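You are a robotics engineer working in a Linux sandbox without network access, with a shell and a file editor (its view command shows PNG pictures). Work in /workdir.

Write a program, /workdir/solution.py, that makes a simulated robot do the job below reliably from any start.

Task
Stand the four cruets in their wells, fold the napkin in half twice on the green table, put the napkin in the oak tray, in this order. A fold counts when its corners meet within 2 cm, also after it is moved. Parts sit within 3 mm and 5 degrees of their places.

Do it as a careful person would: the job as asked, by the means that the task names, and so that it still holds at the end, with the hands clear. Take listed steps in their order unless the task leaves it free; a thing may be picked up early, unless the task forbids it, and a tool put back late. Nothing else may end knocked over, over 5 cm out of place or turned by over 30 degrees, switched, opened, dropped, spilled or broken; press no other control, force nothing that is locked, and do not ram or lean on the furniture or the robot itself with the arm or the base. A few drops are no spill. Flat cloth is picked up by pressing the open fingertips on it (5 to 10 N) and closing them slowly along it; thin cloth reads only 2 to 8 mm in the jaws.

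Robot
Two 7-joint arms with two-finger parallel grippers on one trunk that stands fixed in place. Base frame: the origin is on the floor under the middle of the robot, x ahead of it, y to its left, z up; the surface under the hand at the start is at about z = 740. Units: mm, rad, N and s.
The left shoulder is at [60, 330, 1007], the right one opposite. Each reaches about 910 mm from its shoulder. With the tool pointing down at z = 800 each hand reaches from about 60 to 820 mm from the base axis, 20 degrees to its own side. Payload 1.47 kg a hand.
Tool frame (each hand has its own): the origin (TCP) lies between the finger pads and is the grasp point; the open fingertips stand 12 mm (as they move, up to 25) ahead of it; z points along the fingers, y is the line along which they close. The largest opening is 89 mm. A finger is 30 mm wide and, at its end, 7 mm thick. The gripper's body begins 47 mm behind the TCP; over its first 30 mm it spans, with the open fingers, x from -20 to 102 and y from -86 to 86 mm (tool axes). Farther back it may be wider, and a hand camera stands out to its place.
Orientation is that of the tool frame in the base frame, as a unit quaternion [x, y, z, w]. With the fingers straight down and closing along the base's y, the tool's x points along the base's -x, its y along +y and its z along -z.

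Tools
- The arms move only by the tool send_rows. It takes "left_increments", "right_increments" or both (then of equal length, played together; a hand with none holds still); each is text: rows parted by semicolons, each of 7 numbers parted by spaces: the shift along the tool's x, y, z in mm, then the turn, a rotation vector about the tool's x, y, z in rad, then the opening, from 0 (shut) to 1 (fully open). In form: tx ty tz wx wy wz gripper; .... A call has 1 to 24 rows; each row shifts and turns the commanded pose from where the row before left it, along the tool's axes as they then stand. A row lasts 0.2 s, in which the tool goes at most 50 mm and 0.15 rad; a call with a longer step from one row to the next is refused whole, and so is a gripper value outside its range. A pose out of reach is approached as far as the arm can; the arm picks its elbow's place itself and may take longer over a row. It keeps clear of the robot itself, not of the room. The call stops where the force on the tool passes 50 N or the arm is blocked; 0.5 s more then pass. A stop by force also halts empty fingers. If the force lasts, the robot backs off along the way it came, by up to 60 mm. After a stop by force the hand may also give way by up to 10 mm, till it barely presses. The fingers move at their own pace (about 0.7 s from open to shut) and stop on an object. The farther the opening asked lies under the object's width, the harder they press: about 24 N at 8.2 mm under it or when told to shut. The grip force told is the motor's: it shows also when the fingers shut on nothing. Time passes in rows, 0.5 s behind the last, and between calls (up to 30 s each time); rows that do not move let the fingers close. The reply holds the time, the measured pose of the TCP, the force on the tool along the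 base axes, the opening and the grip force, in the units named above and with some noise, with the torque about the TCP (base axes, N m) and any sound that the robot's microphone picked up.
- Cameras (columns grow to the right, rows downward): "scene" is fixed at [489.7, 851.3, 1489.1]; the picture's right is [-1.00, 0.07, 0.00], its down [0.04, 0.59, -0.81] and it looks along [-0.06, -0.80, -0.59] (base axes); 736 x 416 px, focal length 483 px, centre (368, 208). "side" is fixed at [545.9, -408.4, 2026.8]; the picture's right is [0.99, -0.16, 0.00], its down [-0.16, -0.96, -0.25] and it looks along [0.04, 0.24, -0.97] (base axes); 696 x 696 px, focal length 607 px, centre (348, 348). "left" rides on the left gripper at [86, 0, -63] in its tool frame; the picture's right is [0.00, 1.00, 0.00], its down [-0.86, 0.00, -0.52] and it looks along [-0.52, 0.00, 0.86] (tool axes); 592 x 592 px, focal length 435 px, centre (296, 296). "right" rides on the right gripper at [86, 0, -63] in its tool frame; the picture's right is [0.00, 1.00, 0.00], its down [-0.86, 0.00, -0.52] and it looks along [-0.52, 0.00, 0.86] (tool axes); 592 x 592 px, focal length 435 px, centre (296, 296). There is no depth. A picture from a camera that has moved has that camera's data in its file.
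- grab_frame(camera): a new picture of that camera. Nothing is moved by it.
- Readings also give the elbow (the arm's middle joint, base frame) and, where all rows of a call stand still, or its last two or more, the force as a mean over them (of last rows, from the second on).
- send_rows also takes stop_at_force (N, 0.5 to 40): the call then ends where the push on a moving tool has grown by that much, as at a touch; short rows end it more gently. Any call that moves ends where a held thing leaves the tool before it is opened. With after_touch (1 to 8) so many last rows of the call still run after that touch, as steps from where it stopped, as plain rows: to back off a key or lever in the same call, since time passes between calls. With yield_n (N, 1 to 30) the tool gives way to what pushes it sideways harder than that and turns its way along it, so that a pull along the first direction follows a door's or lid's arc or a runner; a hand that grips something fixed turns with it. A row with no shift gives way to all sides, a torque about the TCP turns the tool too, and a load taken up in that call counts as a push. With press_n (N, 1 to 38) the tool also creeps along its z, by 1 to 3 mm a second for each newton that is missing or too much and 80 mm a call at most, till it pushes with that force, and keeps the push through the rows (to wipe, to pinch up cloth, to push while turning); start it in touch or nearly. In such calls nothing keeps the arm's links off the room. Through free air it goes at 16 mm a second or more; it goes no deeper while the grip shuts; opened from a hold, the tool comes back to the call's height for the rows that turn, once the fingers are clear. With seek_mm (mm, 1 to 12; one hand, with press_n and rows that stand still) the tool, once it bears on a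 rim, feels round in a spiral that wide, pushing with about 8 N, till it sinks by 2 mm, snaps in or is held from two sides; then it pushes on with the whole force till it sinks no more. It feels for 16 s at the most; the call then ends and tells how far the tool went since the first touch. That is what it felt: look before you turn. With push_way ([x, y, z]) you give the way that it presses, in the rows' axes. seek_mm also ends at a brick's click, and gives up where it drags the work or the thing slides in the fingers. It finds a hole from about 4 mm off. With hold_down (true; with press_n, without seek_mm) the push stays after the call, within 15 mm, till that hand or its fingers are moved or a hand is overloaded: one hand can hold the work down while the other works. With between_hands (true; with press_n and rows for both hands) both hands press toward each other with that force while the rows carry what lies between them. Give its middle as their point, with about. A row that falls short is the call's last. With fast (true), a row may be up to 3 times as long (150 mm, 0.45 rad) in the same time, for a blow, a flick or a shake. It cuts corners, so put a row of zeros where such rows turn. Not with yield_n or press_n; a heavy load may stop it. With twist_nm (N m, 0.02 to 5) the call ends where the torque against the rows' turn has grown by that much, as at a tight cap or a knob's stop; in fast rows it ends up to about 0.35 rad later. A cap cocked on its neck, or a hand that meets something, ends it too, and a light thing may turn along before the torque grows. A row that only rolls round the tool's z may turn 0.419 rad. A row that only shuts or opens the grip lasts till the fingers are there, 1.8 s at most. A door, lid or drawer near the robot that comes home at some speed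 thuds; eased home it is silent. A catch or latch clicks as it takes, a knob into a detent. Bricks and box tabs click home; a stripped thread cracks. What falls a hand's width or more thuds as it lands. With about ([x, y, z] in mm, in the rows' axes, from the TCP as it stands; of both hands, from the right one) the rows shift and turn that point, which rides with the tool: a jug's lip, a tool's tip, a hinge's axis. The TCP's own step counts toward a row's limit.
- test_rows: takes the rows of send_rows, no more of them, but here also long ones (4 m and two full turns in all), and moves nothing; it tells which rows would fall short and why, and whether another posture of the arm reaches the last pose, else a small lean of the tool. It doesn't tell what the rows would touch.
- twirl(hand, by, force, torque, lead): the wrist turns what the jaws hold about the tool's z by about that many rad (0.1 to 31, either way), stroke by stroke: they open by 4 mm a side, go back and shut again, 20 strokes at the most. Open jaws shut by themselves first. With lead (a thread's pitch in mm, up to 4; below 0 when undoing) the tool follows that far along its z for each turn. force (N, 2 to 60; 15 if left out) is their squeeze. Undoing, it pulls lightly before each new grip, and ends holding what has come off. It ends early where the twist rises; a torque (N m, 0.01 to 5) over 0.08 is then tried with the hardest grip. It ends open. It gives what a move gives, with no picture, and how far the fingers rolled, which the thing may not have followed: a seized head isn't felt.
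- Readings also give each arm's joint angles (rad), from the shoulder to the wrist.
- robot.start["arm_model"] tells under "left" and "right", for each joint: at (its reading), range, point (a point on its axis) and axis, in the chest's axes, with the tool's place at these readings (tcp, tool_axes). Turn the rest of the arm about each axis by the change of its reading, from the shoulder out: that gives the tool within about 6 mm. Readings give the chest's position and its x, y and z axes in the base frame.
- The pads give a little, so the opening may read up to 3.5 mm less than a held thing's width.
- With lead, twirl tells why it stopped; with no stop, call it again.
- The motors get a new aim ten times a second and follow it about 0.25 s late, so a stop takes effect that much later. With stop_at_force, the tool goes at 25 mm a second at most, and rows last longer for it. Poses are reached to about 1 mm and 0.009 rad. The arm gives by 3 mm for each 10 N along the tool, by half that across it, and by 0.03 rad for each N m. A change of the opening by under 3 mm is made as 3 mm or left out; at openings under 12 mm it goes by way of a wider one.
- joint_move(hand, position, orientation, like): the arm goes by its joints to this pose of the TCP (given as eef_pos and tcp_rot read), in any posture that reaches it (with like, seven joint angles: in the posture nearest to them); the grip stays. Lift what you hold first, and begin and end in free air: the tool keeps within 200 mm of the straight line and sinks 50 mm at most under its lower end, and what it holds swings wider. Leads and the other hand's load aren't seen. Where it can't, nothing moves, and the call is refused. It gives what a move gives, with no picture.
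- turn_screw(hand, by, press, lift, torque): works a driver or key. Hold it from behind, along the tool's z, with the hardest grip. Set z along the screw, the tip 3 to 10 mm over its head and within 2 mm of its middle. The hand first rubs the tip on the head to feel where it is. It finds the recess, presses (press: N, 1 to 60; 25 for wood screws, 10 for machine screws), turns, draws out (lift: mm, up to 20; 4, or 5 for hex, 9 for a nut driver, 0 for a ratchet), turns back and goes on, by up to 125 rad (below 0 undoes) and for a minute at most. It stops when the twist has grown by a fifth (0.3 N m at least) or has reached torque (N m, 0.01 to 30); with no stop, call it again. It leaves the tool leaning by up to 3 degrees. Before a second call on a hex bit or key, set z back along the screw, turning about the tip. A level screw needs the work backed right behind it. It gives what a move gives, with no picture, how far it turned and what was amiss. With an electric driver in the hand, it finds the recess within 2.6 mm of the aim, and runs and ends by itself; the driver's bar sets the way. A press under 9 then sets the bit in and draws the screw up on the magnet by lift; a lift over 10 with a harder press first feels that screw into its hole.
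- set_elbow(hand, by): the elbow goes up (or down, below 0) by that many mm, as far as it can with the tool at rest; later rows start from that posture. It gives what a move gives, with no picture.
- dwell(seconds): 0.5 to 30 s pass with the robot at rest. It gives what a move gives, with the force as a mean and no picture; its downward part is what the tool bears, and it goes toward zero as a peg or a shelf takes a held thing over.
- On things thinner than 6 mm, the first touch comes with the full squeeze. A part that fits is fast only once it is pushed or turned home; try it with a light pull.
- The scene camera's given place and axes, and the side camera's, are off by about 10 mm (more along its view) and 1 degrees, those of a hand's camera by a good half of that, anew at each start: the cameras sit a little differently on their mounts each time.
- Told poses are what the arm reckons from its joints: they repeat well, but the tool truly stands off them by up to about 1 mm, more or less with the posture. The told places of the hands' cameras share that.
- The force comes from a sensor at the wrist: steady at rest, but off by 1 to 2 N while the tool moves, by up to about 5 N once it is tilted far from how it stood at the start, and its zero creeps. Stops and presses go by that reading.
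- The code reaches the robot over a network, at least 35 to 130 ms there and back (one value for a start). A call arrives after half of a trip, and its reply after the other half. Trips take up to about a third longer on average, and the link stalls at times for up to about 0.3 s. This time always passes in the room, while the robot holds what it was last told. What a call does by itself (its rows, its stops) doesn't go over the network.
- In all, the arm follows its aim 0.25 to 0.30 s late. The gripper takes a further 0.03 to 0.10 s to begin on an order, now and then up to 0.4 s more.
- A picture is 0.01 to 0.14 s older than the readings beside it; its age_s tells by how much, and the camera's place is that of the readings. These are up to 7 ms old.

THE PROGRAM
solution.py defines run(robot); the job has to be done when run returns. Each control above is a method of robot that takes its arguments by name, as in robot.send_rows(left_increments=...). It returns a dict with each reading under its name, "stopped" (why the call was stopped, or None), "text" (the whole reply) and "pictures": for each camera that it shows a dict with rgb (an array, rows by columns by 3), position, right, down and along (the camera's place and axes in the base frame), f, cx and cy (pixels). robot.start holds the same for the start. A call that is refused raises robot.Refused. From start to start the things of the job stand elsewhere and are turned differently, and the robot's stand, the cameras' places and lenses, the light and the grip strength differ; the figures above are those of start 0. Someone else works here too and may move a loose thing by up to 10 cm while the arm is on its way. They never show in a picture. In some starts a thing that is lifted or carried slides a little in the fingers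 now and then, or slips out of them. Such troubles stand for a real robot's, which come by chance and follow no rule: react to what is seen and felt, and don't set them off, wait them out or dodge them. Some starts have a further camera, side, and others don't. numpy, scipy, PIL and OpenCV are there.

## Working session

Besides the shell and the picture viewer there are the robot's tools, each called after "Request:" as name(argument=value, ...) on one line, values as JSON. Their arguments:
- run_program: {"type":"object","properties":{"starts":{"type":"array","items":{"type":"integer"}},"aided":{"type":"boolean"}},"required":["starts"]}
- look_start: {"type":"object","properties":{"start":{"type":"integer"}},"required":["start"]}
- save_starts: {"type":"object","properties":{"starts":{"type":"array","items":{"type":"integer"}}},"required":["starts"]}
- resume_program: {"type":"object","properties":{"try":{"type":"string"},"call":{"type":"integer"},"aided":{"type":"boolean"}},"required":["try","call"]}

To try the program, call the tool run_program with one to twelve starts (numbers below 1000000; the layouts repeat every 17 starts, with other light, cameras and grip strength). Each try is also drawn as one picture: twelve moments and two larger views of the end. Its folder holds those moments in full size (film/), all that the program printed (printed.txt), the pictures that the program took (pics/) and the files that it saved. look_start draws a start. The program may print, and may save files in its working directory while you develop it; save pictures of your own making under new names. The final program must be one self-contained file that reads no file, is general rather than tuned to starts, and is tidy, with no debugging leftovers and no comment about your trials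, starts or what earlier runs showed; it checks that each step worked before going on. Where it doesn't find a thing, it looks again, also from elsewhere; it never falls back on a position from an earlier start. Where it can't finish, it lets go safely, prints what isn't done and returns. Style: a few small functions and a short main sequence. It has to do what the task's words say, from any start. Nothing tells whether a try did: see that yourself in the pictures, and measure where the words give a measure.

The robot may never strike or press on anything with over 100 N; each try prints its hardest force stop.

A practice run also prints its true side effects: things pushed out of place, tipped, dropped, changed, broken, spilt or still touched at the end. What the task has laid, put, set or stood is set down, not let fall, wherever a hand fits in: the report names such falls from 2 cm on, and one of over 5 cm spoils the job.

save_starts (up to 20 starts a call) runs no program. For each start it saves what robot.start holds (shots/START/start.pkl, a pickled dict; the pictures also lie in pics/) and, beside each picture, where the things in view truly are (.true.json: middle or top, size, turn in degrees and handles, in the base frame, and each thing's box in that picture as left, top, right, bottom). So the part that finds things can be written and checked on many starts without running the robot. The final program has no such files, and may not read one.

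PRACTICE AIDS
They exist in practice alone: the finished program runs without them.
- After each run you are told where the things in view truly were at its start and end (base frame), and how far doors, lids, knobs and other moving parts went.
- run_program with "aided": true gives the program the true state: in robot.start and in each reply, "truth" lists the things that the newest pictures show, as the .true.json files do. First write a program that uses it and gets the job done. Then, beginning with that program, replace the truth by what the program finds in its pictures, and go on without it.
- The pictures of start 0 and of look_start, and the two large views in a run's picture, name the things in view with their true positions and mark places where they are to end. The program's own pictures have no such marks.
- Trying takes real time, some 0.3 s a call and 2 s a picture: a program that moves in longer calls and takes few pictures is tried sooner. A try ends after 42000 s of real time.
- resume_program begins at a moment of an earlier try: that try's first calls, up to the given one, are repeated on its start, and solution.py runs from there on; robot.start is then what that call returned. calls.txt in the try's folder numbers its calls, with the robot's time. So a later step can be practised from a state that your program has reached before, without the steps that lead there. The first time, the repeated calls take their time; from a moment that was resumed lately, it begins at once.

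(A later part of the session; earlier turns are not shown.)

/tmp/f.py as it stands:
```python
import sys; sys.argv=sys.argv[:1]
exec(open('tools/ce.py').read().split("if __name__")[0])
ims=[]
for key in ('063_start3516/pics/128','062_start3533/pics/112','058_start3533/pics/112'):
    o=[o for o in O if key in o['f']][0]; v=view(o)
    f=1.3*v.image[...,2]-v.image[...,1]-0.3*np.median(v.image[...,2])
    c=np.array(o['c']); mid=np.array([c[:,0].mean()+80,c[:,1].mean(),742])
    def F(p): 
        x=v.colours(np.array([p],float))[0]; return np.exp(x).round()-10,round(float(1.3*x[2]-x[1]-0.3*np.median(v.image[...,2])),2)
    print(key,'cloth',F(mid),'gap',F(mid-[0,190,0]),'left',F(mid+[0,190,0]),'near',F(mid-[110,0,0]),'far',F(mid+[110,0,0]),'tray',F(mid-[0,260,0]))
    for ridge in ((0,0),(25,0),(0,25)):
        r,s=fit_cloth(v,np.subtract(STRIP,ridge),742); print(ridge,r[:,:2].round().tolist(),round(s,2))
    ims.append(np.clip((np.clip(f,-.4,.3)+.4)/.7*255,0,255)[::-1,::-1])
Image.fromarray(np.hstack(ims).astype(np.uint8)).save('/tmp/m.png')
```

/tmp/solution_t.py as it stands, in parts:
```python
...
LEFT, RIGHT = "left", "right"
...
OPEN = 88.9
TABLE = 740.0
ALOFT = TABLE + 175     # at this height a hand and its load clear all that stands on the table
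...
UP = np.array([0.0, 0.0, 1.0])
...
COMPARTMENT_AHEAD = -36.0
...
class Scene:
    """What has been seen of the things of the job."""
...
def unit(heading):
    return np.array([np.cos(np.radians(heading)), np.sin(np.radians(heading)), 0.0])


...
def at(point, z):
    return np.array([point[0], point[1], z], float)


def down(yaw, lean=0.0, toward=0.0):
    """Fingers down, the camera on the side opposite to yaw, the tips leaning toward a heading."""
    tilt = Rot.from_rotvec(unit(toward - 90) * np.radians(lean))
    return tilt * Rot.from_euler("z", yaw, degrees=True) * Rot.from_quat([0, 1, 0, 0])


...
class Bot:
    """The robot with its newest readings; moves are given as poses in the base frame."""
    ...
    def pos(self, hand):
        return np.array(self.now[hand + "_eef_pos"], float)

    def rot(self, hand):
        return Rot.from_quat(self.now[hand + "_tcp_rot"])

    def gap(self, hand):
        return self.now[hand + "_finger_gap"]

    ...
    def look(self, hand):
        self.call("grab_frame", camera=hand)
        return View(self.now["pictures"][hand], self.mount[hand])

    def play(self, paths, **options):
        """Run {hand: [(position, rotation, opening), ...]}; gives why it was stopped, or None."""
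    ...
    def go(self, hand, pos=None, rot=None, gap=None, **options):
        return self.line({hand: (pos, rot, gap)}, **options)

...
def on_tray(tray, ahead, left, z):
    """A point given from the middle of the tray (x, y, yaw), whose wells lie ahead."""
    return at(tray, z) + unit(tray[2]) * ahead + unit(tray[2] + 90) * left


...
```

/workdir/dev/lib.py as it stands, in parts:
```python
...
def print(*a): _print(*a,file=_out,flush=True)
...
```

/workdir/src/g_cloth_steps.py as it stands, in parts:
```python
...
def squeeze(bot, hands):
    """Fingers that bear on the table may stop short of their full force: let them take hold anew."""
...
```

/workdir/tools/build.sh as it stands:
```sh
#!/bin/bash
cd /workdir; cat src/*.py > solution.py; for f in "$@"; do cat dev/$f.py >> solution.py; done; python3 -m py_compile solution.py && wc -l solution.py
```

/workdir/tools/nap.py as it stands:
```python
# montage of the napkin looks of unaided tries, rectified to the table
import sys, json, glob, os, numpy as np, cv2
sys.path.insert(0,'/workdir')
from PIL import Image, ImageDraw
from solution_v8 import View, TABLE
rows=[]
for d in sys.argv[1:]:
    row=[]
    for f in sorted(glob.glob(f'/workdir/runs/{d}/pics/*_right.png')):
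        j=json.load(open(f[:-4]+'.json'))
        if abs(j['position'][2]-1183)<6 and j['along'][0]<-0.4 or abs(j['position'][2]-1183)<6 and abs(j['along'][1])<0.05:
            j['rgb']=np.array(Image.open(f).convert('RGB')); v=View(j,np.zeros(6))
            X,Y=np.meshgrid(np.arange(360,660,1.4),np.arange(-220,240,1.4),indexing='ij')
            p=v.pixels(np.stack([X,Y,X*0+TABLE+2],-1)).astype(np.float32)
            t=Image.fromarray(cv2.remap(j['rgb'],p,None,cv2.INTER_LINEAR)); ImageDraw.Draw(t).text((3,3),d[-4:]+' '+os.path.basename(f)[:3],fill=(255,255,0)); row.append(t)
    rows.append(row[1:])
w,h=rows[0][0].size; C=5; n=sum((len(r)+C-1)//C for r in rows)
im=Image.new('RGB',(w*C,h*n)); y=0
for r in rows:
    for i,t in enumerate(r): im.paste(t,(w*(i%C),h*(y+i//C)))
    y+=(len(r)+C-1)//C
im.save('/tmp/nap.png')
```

Request:
run_program(starts=[3705,3541,3543,3550,3551,3304], aided=true)

```text
start 3705: the program ran to its end; ended at 462 s after 327 calls; force stops 0; side effects: none; picture: runs/094_start3705/film.png
truly, at the start (base frame, mm): salt shaker middle [389.0, 217.0, 771.0], turned 177.0 degrees; pepper shaker middle [458.0, 300.0, 773.0], turned -67.0 degrees; vinegar cruet middle [601.0, 382.0, 785.0], turned -100.0 degrees; oil cruet middle [683.0, 264.0, 785.0], turned 56.0 degrees; napkin middle [578.0, 68.0, 742.0], its own corners [[768.0, -73.0, 741.0], [723.0, 249.0, 741.0], [390.0, 204.0, 740.0], [432.0, -116.0, 741.0]], 98% lying open; green table top [745.0, -33.0, 740.0], turned 90.0 degrees; oak tray top [524.0, -330.0, 748.0], turned 90.0 degrees; oak tray middle [560.0, -330.0, 752.0], turned -90.0 degrees
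truly, at the end (base frame, mm): salt shaker middle [680.0, -233.0, 779.0], turned 172.0 degrees; pepper shaker middle [678.0, -287.0, 781.0], turned -78.0 degrees; vinegar cruet middle [680.0, -348.0, 793.0], turned -125.0 degrees; oil cruet middle [680.0, -417.0, 793.0], turned 34.0 degrees; napkin middle [523.0, -333.0, 751.0], its own corners [[447.0, -247.0, 749.0], [447.0, -246.0, 751.0], [422.0, -285.0, 749.0], [446.0, -253.0, 749.0]], 27% lying open; green table top [745.0, -33.0, 740.0], turned 90.0 degrees; oak tray top [524.0, -330.0, 748.0], turned 90.0 degrees; oak tray middle [560.0, -330.0, 752.0], turned -90.0 degrees; tray leaflet middle [978.0, -222.0, 873.0], turned -94.0 degrees

start 3541: the program ran to its end; ended at 582 s after 411 calls; force stops 0; side effects: none; picture: runs/094_start3541/film.png
truly, at the start (base frame, mm): salt shaker middle [573.0, 268.0, 771.0], turned 22.0 degrees; pepper shaker middle [443.0, 366.0, 773.0], turned 58.0 degrees; vinegar cruet middle [382.0, 187.0, 785.0], turned 175.0 degrees; oil cruet middle [310.0, 232.0, 785.0], turned -35.0 degrees; napkin middle [445.0, -18.0, 741.0], its own corners [[636.0, -160.0, 741.0], [586.0, 173.0, 741.0], [254.0, 122.0, 741.0], [300.0, -205.0, 741.0]], 100% lying open; green table top [595.0, -83.0, 740.0], turned 90.0 degrees; oak tray top [374.0, -380.0, 748.0], turned 90.0 degrees; oak tray middle [410.0, -380.0, 752.0], turned -90.0 degrees; tray leaflet middle [770.0, -246.0, 873.0], turned -98.0 degrees
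truly, at the end (base frame, mm): salt shaker middle [530.0, -284.0, 779.0], turned -169.0 degrees; pepper shaker middle [530.0, -339.0, 781.0], turned 32.0 degrees; vinegar cruet middle [530.0, -400.0, 793.0], turned 147.0 degrees; oil cruet middle [528.0, -469.0, 793.0], turned -34.0 degrees; napkin middle [371.0, -377.0, 750.0], its own corners [[294.0, -293.0, 749.0], [294.0, -293.0, 750.0], [293.0, -292.0, 751.0], [293.0, -296.0, 749.0]], 27% lying open; green table top [595.0, -83.0, 740.0], turned 90.0 degrees; oak tray top [374.0, -380.0, 748.0], turned 90.0 degrees; oak tray middle [410.0, -380.0, 752.0], turned -90.0 degrees; tray leaflet middle [770.0, -246.0, 873.0], turned -98.0 degrees

start 3543: the program ran to its end; ended at 448 s after 306 calls; force stops 0; side effects: none; picture: runs/094_start3543/film.png
truly, at the start (base frame, mm): salt shaker middle [503.0, 254.0, 771.0], turned 40.0 degrees; pepper shaker middle [486.0, 147.0, 773.0], turned 158.0 degrees; vinegar cruet middle [672.0, 227.0, 785.0], turned -104.0 degrees; oil cruet middle [411.0, 114.0, 785.0], turned 61.0 degrees; napkin middle [595.0, -68.0, 741.0], its own corners [[786.0, -210.0, 741.0], [736.0, 123.0, 741.0], [404.0, 72.0, 741.0], [450.0, -255.0, 741.0]], 100% lying open; green table top [745.0, -133.0, 740.0], turned 90.0 degrees; oak tray top [524.0, -430.0, 748.0], turned 90.0 degrees
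truly, at the end (base frame, mm): salt shaker middle [680.0, -333.0, 779.0], turned 37.0 degrees; pepper shaker middle [680.0, -387.0, 781.0], turned -168.0 degrees; vinegar cruet middle [681.0, -449.0, 793.0], turned -91.0 degrees; oil cruet middle [681.0, -516.0, 793.0], turned 56.0 degrees; napkin middle [523.0, -429.0, 750.0], its own corners [[447.0, -345.0, 749.0], [446.0, -345.0, 750.0], [445.0, -345.0, 751.0], [446.0, -349.0, 749.0]], 25% lying open; green table top [745.0, -133.0, 740.0], turned 90.0 degrees; oak tray top [524.0, -430.0, 748.0], turned 90.0 degrees; oak tray middle [560.0, -430.0, 752.0], turned -90.0 degrees; tray leaflet middle [917.0, -282.0, 873.0], turned -94.0 degrees

start 3550: the program ran to its end; ended at 441 s after 319 calls; force stops 0; side effects: none; picture: runs/094_start3550/film.png
truly, at the start (base frame, mm): salt shaker middle [550.0, 281.0, 771.0], turned -129.0 degrees; pepper shaker middle [653.0, 342.0, 773.0], turned 91.0 degrees; vinegar cruet middle [408.0, 330.0, 785.0], turned 124.0 degrees; oil cruet middle [737.0, 279.0, 785.0], turned -90.0 degrees; napkin middle [521.0, 6.0, 741.0], its own corners [[701.0, -150.0, 741.0], [675.0, 186.0, 741.0], [341.0, 160.0, 741.0], [363.0, -170.0, 741.0]], 100% lying open; green table top [695.0, -33.0, 740.0], turned 90.0 degrees; oak tray top [474.0, -330.0, 748.0], turned 90.0 degrees; oak tray middle [510.0, -330.0, 752.0], turned -90.0 degrees
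truly, at the end (base frame, mm): salt shaker middle [630.0, -231.0, 779.0], turned -147.0 degrees; pepper shaker middle [630.0, -288.0, 781.0], turned 61.0 degrees; vinegar cruet middle [630.0, -349.0, 793.0], turned 102.0 degrees; oil cruet middle [629.0, -417.0, 793.0], turned -104.0 degrees; napkin middle [476.0, -329.0, 750.0], its own corners [[398.0, -245.0, 749.0], [400.0, -244.0, 750.0], [399.0, -244.0, 751.0], [397.0, -250.0, 749.0]], 26% lying open; green table top [695.0, -33.0, 740.0], turned 90.0 degrees; oak tray top [474.0, -330.0, 748.0], turned 90.0 degrees; oak tray middle [510.0, -330.0, 752.0], turned -90.0 degrees; tray leaflet middle [841.0, -302.0, 873.0], turned -93.0 degrees

start 3551: the program ran to its end; ended at 415 s after 303 calls; force stops 0; side effects: none; picture: runs/094_start3551/film.png
truly, at the start (base frame, mm): salt shaker middle [736.0, 235.0, 771.0], turned -85.0 degrees; pepper shaker middle [496.0, 252.0, 773.0], turned -148.0 degrees; vinegar cruet middle [276.0, 271.0, 785.0], turned 28.0 degrees; oil cruet middle [433.0, 206.0, 785.0], turned -1.0 degrees; napkin middle [419.0, -33.0, 741.0], its own corners [[617.0, -167.0, 741.0], [552.0, 164.0, 741.0], [223.0, 98.0, 741.0], [283.0, -227.0, 741.0]], 100% lying open; green table top [595.0, -83.0, 740.0], turned 90.0 degrees; oak tray top [374.0, -380.0, 748.0], turned 90.0 degrees; oak tray middle [410.0, -380.0, 752.0], turned -90.0 degrees; tray leaflet middle [796.0, -339.0, 873.0], turned -75.0 degrees
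truly, at the end (base frame, mm): salt shaker middle [532.0, -281.0, 779.0], turned -107.0 degrees; pepper shaker middle [531.0, -337.0, 781.0], turned -146.0 degrees; vinegar cruet middle [532.0, -399.0, 793.0], turned 20.0 degrees; oil cruet middle [530.0, -466.0, 793.0], turned 4.0 degrees; napkin middle [376.0, -376.0, 750.0], its own corners [[300.0, -292.0, 749.0], [299.0, -292.0, 750.0], [297.0, -293.0, 751.0], [297.0, -299.0, 749.0]], 27% lying open; green table top [595.0, -83.0, 740.0], turned 90.0 degrees; oak tray top [375.0, -379.0, 748.0], turned 90.0 degrees; oak tray middle [411.0, -379.0, 752.0], turned -90.0 degrees; tray leaflet middle [796.0, -339.0, 873.0], turned -75.0 degrees

start 3304: the program ran to its end; ended at 444 s after 333 calls; force stops 0; side effects: none; picture: runs/094_start3304/film.png
truly, at the start (base frame, mm): salt shaker middle [663.0, 227.0, 771.0], turned 57.0 degrees; pepper shaker middle [487.0, 255.0, 773.0], turned 172.0 degrees; vinegar cruet middle [361.0, 366.0, 785.0], turned -7.0 degrees; oil cruet middle [251.0, 401.0, 785.0], turned -129.0 degrees; napkin middle [408.0, 55.0, 741.0], its own corners [[592.0, -96.0, 741.0], [558.0, 238.0, 741.0], [224.0, 204.0, 741.0], [254.0, -125.0, 741.0]], 100% lying open; green table top [595.0, -33.0, 740.0], turned 90.0 degrees; oak tray top [374.0, -330.0, 748.0], turned 90.0 degrees; oak tray middle [410.0, -330.0, 752.0], turned -90.0 degrees; tray leaflet middle [780.0, -297.0, 873.0], turned -95.0 degrees
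truly, at the end (base frame, mm): salt shaker middle [530.0, -232.0, 779.0], turned 42.0 degrees; pepper shaker middle [529.0, -288.0, 781.0], turned 157.0 degrees; vinegar cruet middle [529.0, -349.0, 793.0], turned -56.0 degrees; oil cruet middle [531.0, -417.0, 793.0], turned 171.0 degrees; napkin middle [375.0, -327.0, 750.0], its own corners [[298.0, -245.0, 749.0], [296.0, -244.0, 750.0], [295.0, -244.0, 751.0], [297.0, -248.0, 749.0]], 27% lying open; green table top [595.0, -33.0, 740.0], turned 90.0 degrees; oak tray top [374.0, -330.0, 748.0], turned 90.0 degrees; oak tray middle [410.0, -330.0, 752.0], turned -90.0 degrees; tray leaflet middle [780.0, -297.0, 873.0], turned -95.0 degrees
```

```bash
cd /workdir && grep -v "secure True\|stands_in\|find_tray\|approach\| take \| sink " runs/094_start3705/log.txt | cut -c1-250; echo; grep -v "secure True\|stands_in\|find_tray\|approach\| take \| sink " runs/094_start3541/log.txt | cut -c1-200 | head -40;  python3 tools/nap.py 094_start3705
```

```text
25 t31 measure_tray [ 559.3 -331.8   -0.1] [-0.7 -1.8 -0.1] [10.7 -3.7 -2.  -0.6 -3.8 15.8]
36 t48 survey_cruets [-4.5 -1.7 -8.3 -4.4 -6.6 -6.6] ('oil', [0.1, 2.8]) ('vin', [-1.1, 2.5]) ('pep', [-1.3, 0.2]) ('sal', [-0.5, 0.2])
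72 t99 insert sal True [  0.   0. -16.] 0
93 t124 set_down [490.6 109.8 740. ]
  # 110 144.6 ['carry:pep'] ['stopped in row 2 (right hand): the held thing left the tool; the commanded pose is now the measured one'] ST=stopped in row 2 (right hand): the held thing left the tool;
112 t147 set_down None
112 t147 insert pep False [-191.  396.    1.] 0
117 t158 spot_fallen pep None [558.  32. 741.] 0
145 t191 insert pep True [ -2.   1. -16.] 0
167 t217 set_down [569.2  99.2 740. ]
199 t256 insert vin True [  0.    1.  -16.2] 0
220 t284 set_down [570.6 100.  740. ]
252 t322 insert oil True [  0.    0.  -16.2] 0
259 t330 spot_cloth [[768, -73], [724, 249], [389, 212], [431, -117]] [325. 337. 332. 339.] 0.88 TRUE pairs 339 335 all 474 top 752 [[768, -73], [720, 259], [388, 211], [432, -117]]
259 t330 is_neat True
266 t356 squeeze ('r', 1.9, 27.5) ('l', 1.9, 28.0)
277 t375 spot_cloth [[607, -160], [608, 179], [442, 178], [438, -160]] [338. 166. 339. 169.] 0.98 TRUE pairs 3 1 all 338 top 744 [[441, -161], [440, 176], [440, 177], [439, -159]]
277 t375 is_neat True
277 t375 is_neat True
289 t397 squeeze ('l', 3.7, 18.3) ('r', 3.7, 28.2)
305 t426 spot_cloth [[586, -51], [590, 119], [422, 122], [421, -48]] [170. 168. 170. 165.] 0.93 TRUE pairs 11 4 all 12 top 755 [[423, 121], [423, 122], [421, 119], [419, 111]]
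305 t426 is_neat True
316 t446 squeeze ('r', 3.7, 27.8)
327 t462 spot_cloth [[608, -425], [616, -251], [447, -247], [445, -423]] [174. 169. 175. 163.] 0.78 TRUE pairs 6 46 all 46 top 772 [[447, -247], [447, -246], [422, -285], [446, -253]]
327 t462 is_neat True
The cruets stand in their wells and the folded napkin lies in the tray.
END real 567 t 462.2 TRUE pairs 6 46 all 46 top 772 [[447, -247], [447, -246], [422, -285], [446, -253]]

23 t27 measure_tray [ 409.6 -379.3   -0.5] [-0.4  0.7 -0.5] [-5.9  1.4  0.1  0.4  7.7 -0.3]
33 t41 survey_cruets [-1.8  2.5 -1.2  6.5 -1.9 -2.1] ('oil', [-1.4, -0.6]) ('vin', [-1.0, -0.9]) ('pep', [-2.0, -0.6]) ('sal', [-2.0, -0.3])
53 t69 set_down [490.4  99.7 740. ]
  # 70 87.3 ['carry:sal'] ['stopped in row 2 (right hand): the held thing left the tool; the commanded pose is now the measured one'] ST=stopped in row 2 (right hand): the held thing left the tool;
72 t90 set_down None
72 t90 insert sal False [-40. 382.   1.] 0
77 t99 spot_fallen sal (array([504.8,  27.4, 754. ]), np.int64(243)) [490.   0. 723.] 90
82 t111 take_fallen right True 27.5 [1.454, 0.415, -0.916, 1.84, 0.372, 1.066, -0.703]
87 t121 put_fallen right [489.4 -79.7 915.7] [490. -80. 773.]
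93 t132 spot_fallen sal (array([454.4, -78.7, 754. ]), np.int64(0)) [486. -79. 723.] 90
100 t147 take_fallen right True 27.5 [1.152, 0.878, -1.159, 1.388, 0.798, 1.906, 0.0]
109 t161 put_fallen right [578.8 -80.  914.5] [580. -80. 776.]
117 t173 spot_fallen sal None [598. -85. 741.] 1
  # 131 188.5 ['carry:sal'] ['stopped in row 2 (right hand): the held thing left the tool; the commanded pose is now the measured one'] ST=stopped in row 2 (right hand): the held thing left the tool;
133 t191 set_down None
133 t191 insert sal False [ 68. 197.  -1.] 0
137 t200 spot_fallen sal (array([ 521.4, -119.3,  754. ]), np.int64(183)) [ 490. -122.  723.] 90
142 t214 take_fallen right True 27.2 [1.798, 0.417, -1.454, 2.093, 0.476, 1.052, 0.049]
147 t225 put_fallen right [489.2 -80.6 914.4] [490. -80. 773.]
153 t236 spot_fallen sal (array([455.2, -79.6, 754. ]), np.int64(0)) [485. -80. 723.] 90
160 t251 take_fallen right True 27.5 [1.154, 0.876, -1.157, 1.391, 0.794, 1.902, -0.007]
169 t265 put_fallen right [579.5 -79.9 914.9] [580. -80. 776.]
177 t277 spot_fallen sal None [598. -85. 741.] 1
203 t305 insert sal True [  0.   0. -16.] 0
224 t328 set_down [479.8 100.2 740. ]
256 t364 insert pep True [  0.   0. -16.] 0
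287 t397 insert vin True [  0.    0.  -16.2] 0
327 t443 insert oil True [ -2.   -2.  -16.2] 0
338 t456 spot_cloth [[637, -161], [589, 163], [256, 123], [300, -207]] [328. 335. 334. 340.] 0.90 TRUE pairs 337 336 all 476 top 749 [[637, -160], [586, 173], [254, 122], [303, -208]]
338 t456 is_neat True
348 t478 squeeze ('r', 1.9, 21.6) ('l', 1.9, 21.6)
360 t498 spot_cloth [[584, -161], [588, 176], [422, 178], [415, -158]] [337. 167. 336. 168.] 0.95 TRUE pairs 2 1 all 337 top 743 [[420, -158], [421, 179], [420, 179], [418, -157]]
360 t498 is_neat True
360 t498 is_neat True
373 t521 squeeze ('l', 3.5, 15.0) ('r', 4.5, 23.3)
388 t547 spot_cloth [[588, -48], [588, 122], [421, 122], [421, -48]] [170. 166. 170. 167.] 0.95 TRUE pairs 10 1 all 12 top 756 [[418, 120], [418, 122], [418, 121], [414, 111]]
388 t547 is_neat True
400 t565 squeeze ('r', 3.5, 23.7)
411 t582 spot_cloth [[452, -473], [463, -298], [293, -291], [284, -465]] [175. 170. 174. 168.] 0.97 TRUE pairs 3 2 all 4 top 762 [[294, -293], [294, -293], [293, -292], [293, -296]]
411 t582 is_neat True
```

View /tmp/nap.png

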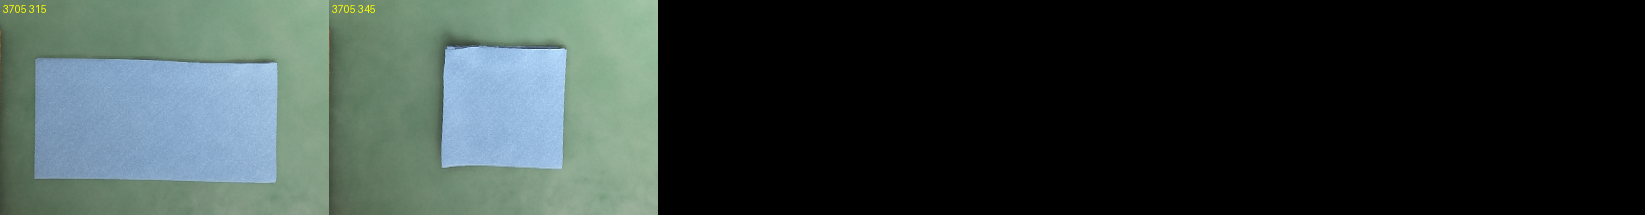

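```bash
cd /workdir && ls runs/094_start3705/pics/*.png | tail -3; tail -24 runs/094_start3705/all.txt | cut -c1-150; python3 - <<'E'
from PIL import Image
import glob
fs=sorted(glob.glob('runs/094_start3705/pics/*_right.png'))[-3:]
o=Image.new('RGB',(592*3,592))
for k,f in enumerate(fs): o.paste(Image.open(f).convert('RGB'),(592*k,0))
o.save('/tmp/a.png')
E
```

```text
runs/094_start3705/pics/345_right.png
runs/094_start3705/pics/349_right.png
runs/094_start3705/pics/369_right.png
301 422.0 ['find_napkin'] joint_move l [379.8, 559.3, 1020.0] F [-0.2, -0.1, 0.3] gap 88.7 0.1 el [33, 313, 1302] q [-0.6, -0.3, -0.0, 2.2, -0.0, 1.2,
302 423.4 ['find_napkin'] joint_move r [429.3, -26.7, 982.0] F [0.1, -0.3, -0.1] gap 88.3 0.1 el [108, -297, 1299] q [-0.2, 0.0, 0.9, 2.0, -0.0, 1.1, 
303 424.9 ['find_napkin'] joint_move r [410.1, 11.3, 1050.5] F [0.0, -0.2, -0.4] gap 88.3 0.1 el [108, -290, 1297] q [0.3, 0.0, 0.5, 1.8, -0.0, 1.3, -
304 426.4 ['find_napkin'] joint_move r [375.0, 38.7, 1120.4] F [0.1, -0.1, 0.0] gap 88.7 0.0 el [102, -281, 1298] q [0.8, 0.0, 0.1, 1.6, -0.0, 1.5, -2
306 428.2 ['find_tray'] joint_move r [490.3, -40.2, 1078.0] F [0.4, -0.2, -0.2] gap 88.3 0.1 el [153, -255, 1279] q [0.8, 0.2, -0.3, 1.4, 0.2, 1.6, -2
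307 430.2 ['find_tray'] joint_move r [575.2, -137.7, 1058.0] F [0.2, -0.1, 0.0] gap 88.7 0.1 el [190, -242, 1260] q [0.8, 0.4, -0.7, 1.3, 0.3, 1.6, -1
308 431.5 ['find_tray'] joint_move r [630.4, -231.6, 1079.9] F [0.2, -0.3, -0.5] gap 88.3 0.0 el [215, -225, 1237] q [0.8, 0.6, -1.1, 1.2, 0.5, 1.6, -
310 434.4 ['take_pack'] joint_move r [586.5, -119.7, 997.0] F [0.0, -0.2, 0.0] gap 88.3 0.0 el [164, -181, 1243] q [1.2, 0.6, -1.1, 1.5, 0.5, 1.4, -0.
311 436.2 ['take_pack'] joint_move r [504.4, -44.8, 915.4] F [0.2, 0.1, 0.2] gap 88.3 0.0 el [102, -154, 1244] q [1.6, 0.6, -1.2, 1.9, 0.6, 1.1, 0.2]
312 438.0 ['bear_on'] send_rows r [504.0, -44.1, 805.7] F [-0.1, 0.0, 0.0] gap 49.6 0.1 el [122, -120, 1208] q [1.5, 0.7, -1.0, 1.9, 0.8, 0.9, 0.1]
313 439.0 ['bear_on'] send_rows r [503.6, -43.7, 770.1] F [-0.1, -0.2, -0.2] gap 49.6 0.0 el [132, -111, 1196] q [1.4, 0.8, -1.0, 2.0, 0.8, 0.9, 0.0]
314 440.2 ['bear_on'] send_rows r [504.8, -41.2, 763.2] F [-2.1, 0.8, 10.5] gap 50.8 2.1 el [135, -110, 1193] q [1.4, 0.8, -0.9, 1.9, 0.9, 0.9, 0.0]
315 443.0 ['pinch'] send_rows r [507.9, -19.9, 766.5] F [0.4, -3.4, 12.1] gap 7.1 8.0 el [137, -106, 1186] q [1.4, 0.8, -0.9, 1.9, 0.8, 0.9, 0.1]
316 445.6 ['squeeze'] send_rows r [507.9, -19.7, 766.9] F [0.1, -0.3, 0.7] gap 3.7 27.8 el [137, -106, 1187] q [1.4, 0.8, -0.9, 1.9, 0.8, 0.9, 0.1]
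317 447.2 ['pinch'] send_rows r [503.9, -18.4, 777.2] F [0.2, -0.1, -0.1] gap 3.7 27.5 el [133, -110, 1193] q [1.4, 0.8, -0.9, 1.9, 0.8, 0.9, 0.1]
318 448.0 ['take_pack'] send_rows r [503.7, -27.8, 789.6] F [0.0, -0.2, -0.3] gap 3.7 27.8 el [130, -117, 1201] q [1.4, 0.7, -1.0, 1.9, 0.8, 0.9, 0.1]
319 450.0 ['put_in_tray'] send_rows r [525.4, -142.1, 830.8] F [0.2, 0.0, -0.2] gap 3.7 27.8 el [136, -158, 1237] q [1.4, 0.6, -1.1, 2.1, 0.7, 0.9, -0
320 452.0 ['put_in_tray'] send_rows r [525.3, -270.9, 829.7] F [0.1, 0.0, 0.0] gap 3.7 27.8 el [153, -191, 1252] q [1.3, 0.5, -1.2, 2.2, 0.6, 0.9, -0.
321 454.1 ['put_in_tray'] send_rows r [527.2, -396.2, 789.4] F [0.1, 0.0, -0.2] gap 3.7 28.5 el [212, -218, 1237] q [0.9, 0.6, -1.1, 2.2, 0.7, 0.8, -0
322 455.1 ['put_in_tray'] send_rows r [526.5, -406.8, 789.4] F [0.1, 0.0, 0.1] gap 30.4 0.0 el [216, -217, 1234] q [0.9, 0.6, -1.1, 2.2, 0.8, 0.8, -0.
323 456.7 ['put_in_tray'] send_rows r [527.1, -421.5, 829.0] F [-0.1, -0.3, -0.1] gap 30.4 0.0 el [200, -229, 1249] q [0.9, 0.5, -1.2, 2.2, 0.7, 0.9, 
324 458.9 ['put_in_tray'] send_rows r [581.3, -231.3, 914.4] F [0.2, -0.3, -0.1] gap 88.7 0.1 el [168, -189, 1245] q [1.2, 0.6, -1.2, 1.8, 0.6, 1.1, -
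325 460.5 ['put_in_tray'] joint_move r [619.1, -226.6, 999.2] F [0.0, -0.3, -0.1] gap 88.7 0.1 el [192, -211, 1245] q [1.0, 0.5, -1.1, 1.5, 0.5, 1.4, 
326 462.2 ['put_in_tray'] joint_move r [630.1, -231.1, 1080.5] F [0.0, -0.2, 0.0] gap 88.7 0.0 el [215, -225, 1237] q [0.8, 0.6, -1.1, 1.2, 0.5, 1.6, 
```

View /tmp/a.png

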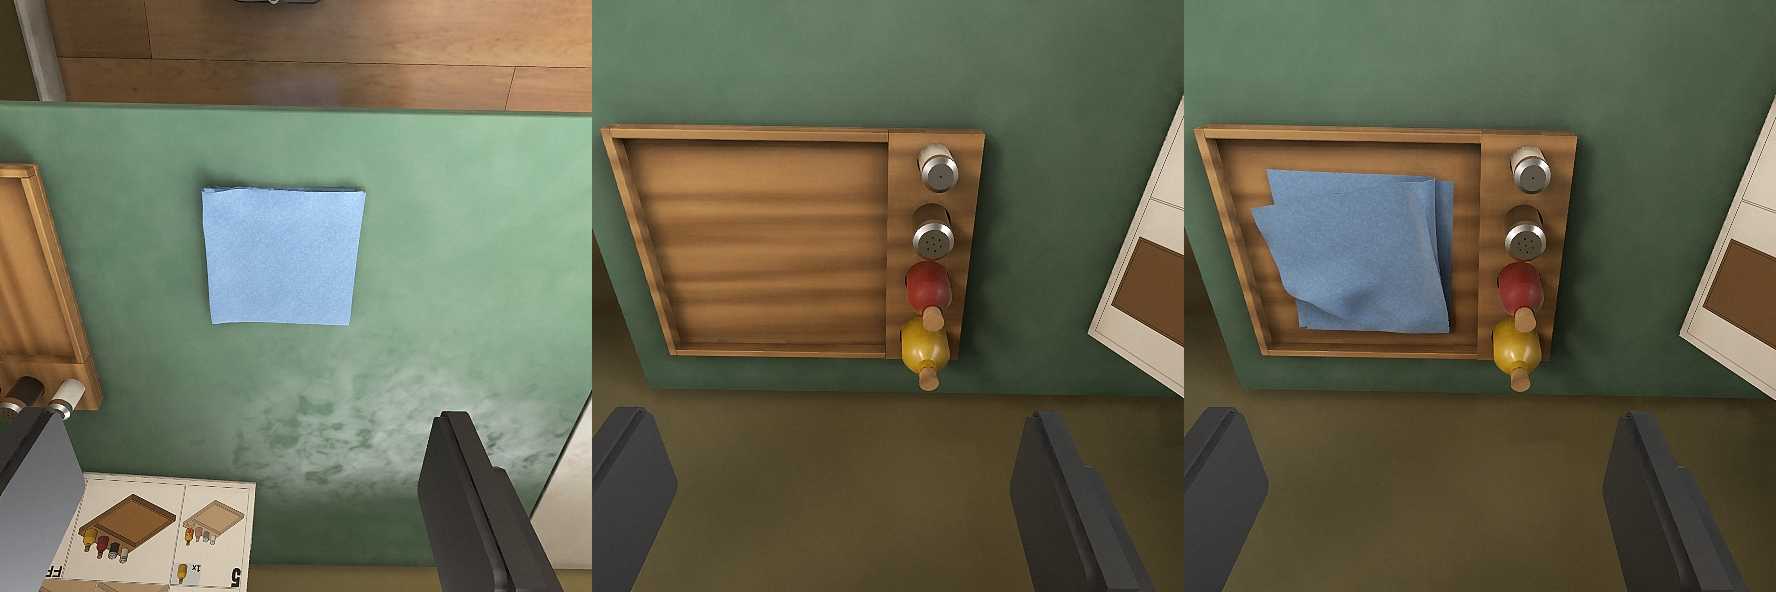

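```bash
cd /workdir && grep -h "find_tray" runs/094_start3705/log.txt | tail -2; cat > dev/e51.py <<'E'

_TRAY=[559.3,-331.8,-0.1]
def _peek(bot,tag):
    bot.look(RIGHT); t=K.get('napkin'); print(tag,bot.pos(RIGHT),bot.gap(RIGHT),np.round(t['own_corners']).astype(int).tolist(),t['top_z'])
def _run(robot):
    bot,scene=Bot(robot),Scene(); scene.tray=np.array(_TRAY); bot.asked[RIGHT]=0
    _peek(bot,'start')
    onward = unit(scene.tray[2] - 90)
    bot.go(RIGHT, bot.pos(RIGHT) + onward * 10, None, 30, step=5); _peek(bot,'open')
    bot.go(RIGHT, bot.pos(RIGHT) + onward * 15 + UP * 40, step=10); _peek(bot,'up')
    bot.go(RIGHT, on_tray(scene.tray, 20, 100, ALOFT), None, OPEN, step=30); _peek(bot,'away')
E
tools/build.sh log e51
```

```text
255 t325 find_tray [ 559.8 -331.6   -0. ] [-0.2 -1.6 -0. ]
309 t432 find_tray [ 559.9 -331.3    0. ] [-0.1 -1.3  0. ]
1342 solution.py
```

Request:
resume_program(try="094_start3705", call=321, aided=true)

```text
start 3705: the program ran to its end; ended at 460 s after 7 calls; force stops 0; side effects: none; picture: runs/095_start3705/film.png
truly, at the start (base frame, mm): salt shaker middle [389.0, 217.0, 771.0], turned 177.0 degrees; pepper shaker middle [458.0, 300.0, 773.0], turned -67.0 degrees; vinegar cruet middle [601.0, 382.0, 785.0], turned -100.0 degrees; oil cruet middle [683.0, 264.0, 785.0], turned 56.0 degrees; napkin middle [578.0, 68.0, 742.0], its own corners [[768.0, -73.0, 741.0], [723.0, 249.0, 741.0], [390.0, 204.0, 740.0], [432.0, -116.0, 741.0]], 98% lying open; green table top [745.0, -33.0, 740.0], turned 90.0 degrees; oak tray top [524.0, -330.0, 748.0], turned 90.0 degrees; oak tray middle [560.0, -330.0, 752.0], turned -90.0 degrees
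truly, at the end (base frame, mm): salt shaker middle [680.0, -233.0, 779.0], turned 172.0 degrees; pepper shaker middle [678.0, -287.0, 781.0], turned -78.0 degrees; vinegar cruet middle [680.0, -348.0, 793.0], turned -125.0 degrees; oil cruet middle [680.0, -417.0, 793.0], turned 34.0 degrees; napkin middle [523.0, -333.0, 751.0], its own corners [[447.0, -247.0, 749.0], [447.0, -246.0, 751.0], [422.0, -285.0, 749.0], [446.0, -253.0, 749.0]], 27% lying open; green table top [745.0, -33.0, 740.0], turned 90.0 degrees; oak tray top [524.0, -330.0, 748.0], turned 90.0 degrees; oak tray middle [560.0, -330.0, 752.0], turned -90.0 degrees; tray leaflet middle [978.0, -222.0, 873.0], turned -94.0 degrees
```

```bash
cd /workdir && cat runs/095_start3705/log.txt | cut -c1-200; ls runs/095_start3705/pics runs/095_start3705/film; python3 - <<'E'
from PIL import Image
import glob
fs=sorted(glob.glob('runs/095_start3705/pics/*_right.png'))[-7:]
o=Image.new('RGB',(450*4,900))
for k,f in enumerate(fs): o.paste(Image.open(f).convert('RGB').resize((450,450)),(450*(k%4),450*(k//4)))
o.save('/tmp/a.png')
E
```

```text
start [ 527.4 -396.2  789.4] 3.7 [[447, -247, 749], [447, -247, 751], [422, -286, 749], [446, -254, 749]] 780.0
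open [ 526.6 -407.   789.2] 30.4 [[447, -247, 749], [447, -246, 751], [422, -285, 749], [446, -253, 749]] 772.0
up [ 526.2 -422.1  829.2] 30.4 [[447, -247, 749], [447, -246, 751], [422, -285, 749], [446, -253, 749]] 772.0
away [ 580.5 -231.3  914.5] 88.7 [[447, -247, 749], [447, -246, 751], [422, -285, 749], [446, -253, 749]] 772.0
END real 497 t 459.4 TRUE pairs 6 46 all 46 top 772 [[447, -247], [447, -246], [422, -285], [446, -253]]
runs/095_start3705/film:
00_0s.png
01_23s.png
02_48s.png
03_72s.png
04_95s.png
05_122s.png
06_158s.png
07_201s.png
08_253s.png
09_298s.png
10_375s.png
11_460s.png

runs/095_start3705/pics:
364_right.json
364_right.png
366_right.json
366_right.png
368_right.json
368_right.png
370_right.json
370_right.png
```

View /tmp/a.png

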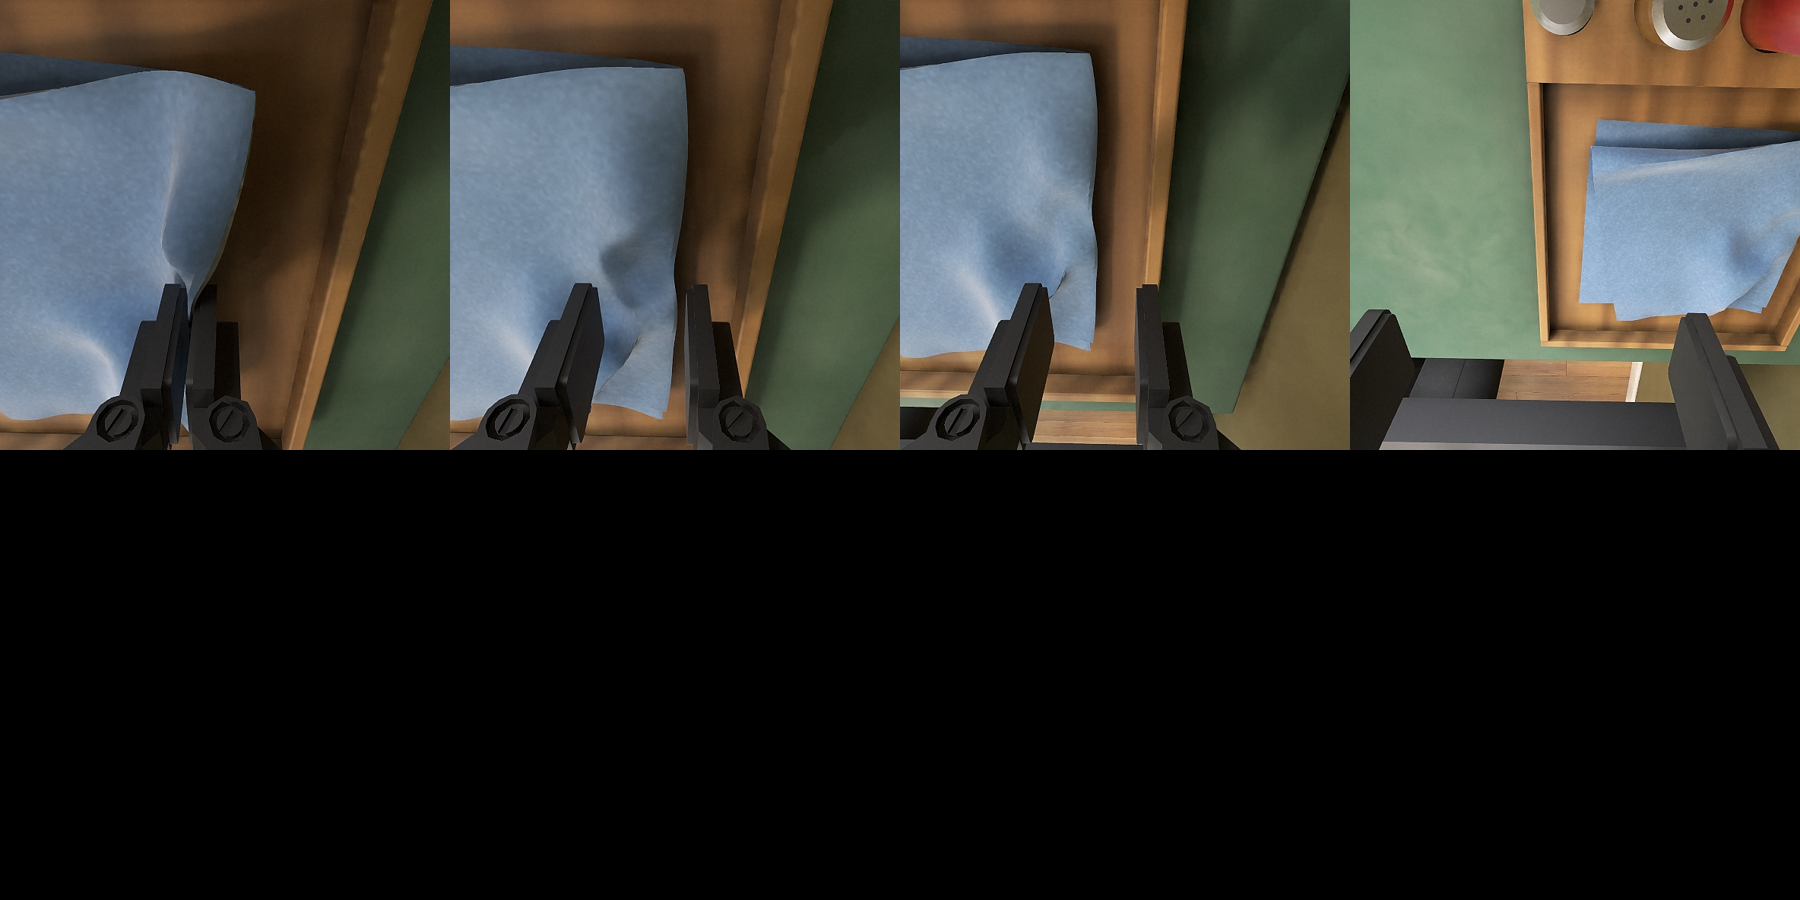

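```bash
cd /workdir && cat > dev/e51.py <<'E'

_TRAY=[559.9,-331.3,0.0]
def _peek(bot,tag):
    bot.look(RIGHT); t=K.get('napkin'); print(tag,bot.pos(RIGHT),bot.gap(RIGHT),np.round(t['own_corners']).astype(int).tolist(),t['top_z'])
def _run(robot):
    bot,scene=Bot(robot),Scene(); scene.tray=np.array(_TRAY); bot.asked[RIGHT]=0
    _peek(bot,'pinched')
    squeeze(bot,[RIGHT]); _peek(bot,'squeezed')
    bot.play({RIGHT: [(bot.pos(RIGHT) + UP * 18, bot.rot(RIGHT), 0)] * 5}); _peek(bot,'lifted')
    bot.go(RIGHT, at(bot.pos(RIGHT) - unit(91) * 10, TABLE + 50), step=20); _peek(bot,'50')
    for left, z in ((190, 90), (60, 90), (-65, 50)):
        bot.go(RIGHT, on_tray(scene.tray, COMPARTMENT_AHEAD + 2, left, TABLE + z), down(scene.tray[2] - 180), step=20); _peek(bot,str(left))
E
tools/build.sh log e51
```

```text
1343 solution.py
```

Request:
resume_program(try="094_start3705", call=315, aided=true)

```text
start 3705: the program ran to its end; ended at 455 s after 13 calls; force stops 0; side effects: tt napkin is still touched; picture: runs/096_start3705/film.png
truly, at the start (base frame, mm): salt shaker middle [389.0, 217.0, 771.0], turned 177.0 degrees; pepper shaker middle [458.0, 300.0, 773.0], turned -67.0 degrees; vinegar cruet middle [601.0, 382.0, 785.0], turned -100.0 degrees; oil cruet middle [683.0, 264.0, 785.0], turned 56.0 degrees; napkin middle [578.0, 68.0, 742.0], its own corners [[768.0, -73.0, 741.0], [723.0, 249.0, 741.0], [390.0, 204.0, 740.0], [432.0, -116.0, 741.0]], 98% lying open; green table top [745.0, -33.0, 740.0], turned 90.0 degrees; oak tray top [524.0, -330.0, 748.0], turned 90.0 degrees; oak tray middle [560.0, -330.0, 752.0], turned -90.0 degrees
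truly, at the end (base frame, mm): salt shaker middle [680.0, -233.0, 779.0], turned 172.0 degrees; pepper shaker middle [678.0, -287.0, 781.0], turned -78.0 degrees; vinegar cruet middle [680.0, -348.0, 793.0], turned -125.0 degrees; oil cruet middle [680.0, -417.0, 793.0], turned 34.0 degrees; napkin middle [521.0, -332.0, 754.0], its own corners [[446.0, -247.0, 749.0], [446.0, -246.0, 751.0], [421.0, -285.0, 749.0], [444.0, -253.0, 749.0]], 25% lying open; green table top [745.0, -33.0, 740.0], turned 90.0 degrees; oak tray top [524.0, -330.0, 748.0], turned 90.0 degrees; oak tray middle [560.0, -330.0, 752.0], turned -90.0 degrees
```

```bash
cd /workdir && cat runs/096_start3705/log.txt | cut -c1-200; python3 - <<'E'
from PIL import Image
import glob
fs=sorted(glob.glob('runs/096_start3705/pics/*_right.png'))[-7:]
o=Image.new('RGB',(450*4,900))
for k,f in enumerate(fs): o.paste(Image.open(f).convert('RGB').resize((450,450)),(450*(k%4),450*(k//4)))
o.paste(Image.open('runs/094_start3705/pics/345_right.png').convert('RGB').crop((180,170,390,380)).resize((450,450),Image.LANCZOS),(1350,450))
o.save('/tmp/a.png')
E
```

```text
pinched [508.  -19.8 766.6] 7.1 [[424, 120, 741], [424, 122, 742], [422, 118, 743], [421, 110, 741]] 765.0
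2 t446 squeeze ('r', 3.7, 27.9)
squeezed [507.9 -19.7 767.1] 3.7 [[421, 124, 742], [421, 126, 743], [411, 109, 744], [418, 114, 741]] 765.0
lifted [504.  -18.3 777.1] 3.7 [[421, 126, 741], [421, 128, 743], [409, 108, 742], [418, 116, 741]] 768.0
50 [504.1 -28.6 789.9] 3.7 [[421, 115, 741], [421, 117, 742], [406, 91, 741], [418, 105, 741]] 781.0
190 [ 526.4 -141.1  830.5] 3.7 [[433, -34, 741], [433, -32, 742], [419, -62, 741], [431, -44, 741]] 821.0
60 [ 526.8 -270.9  830.2] 3.7 [[442, -140, 742], [442, -139, 743], [419, -181, 743], [439, -150, 741]] 821.0
-65 [ 524.9 -396.1  788.7] 3.7 [[446, -247, 749], [446, -246, 751], [421, -285, 749], [444, -253, 749]] 780.0
END real 499 t 455.0 TRUE pairs 6 46 all 46 top 780 [[446, -247], [446, -246], [421, -285], [444, -253]]
```

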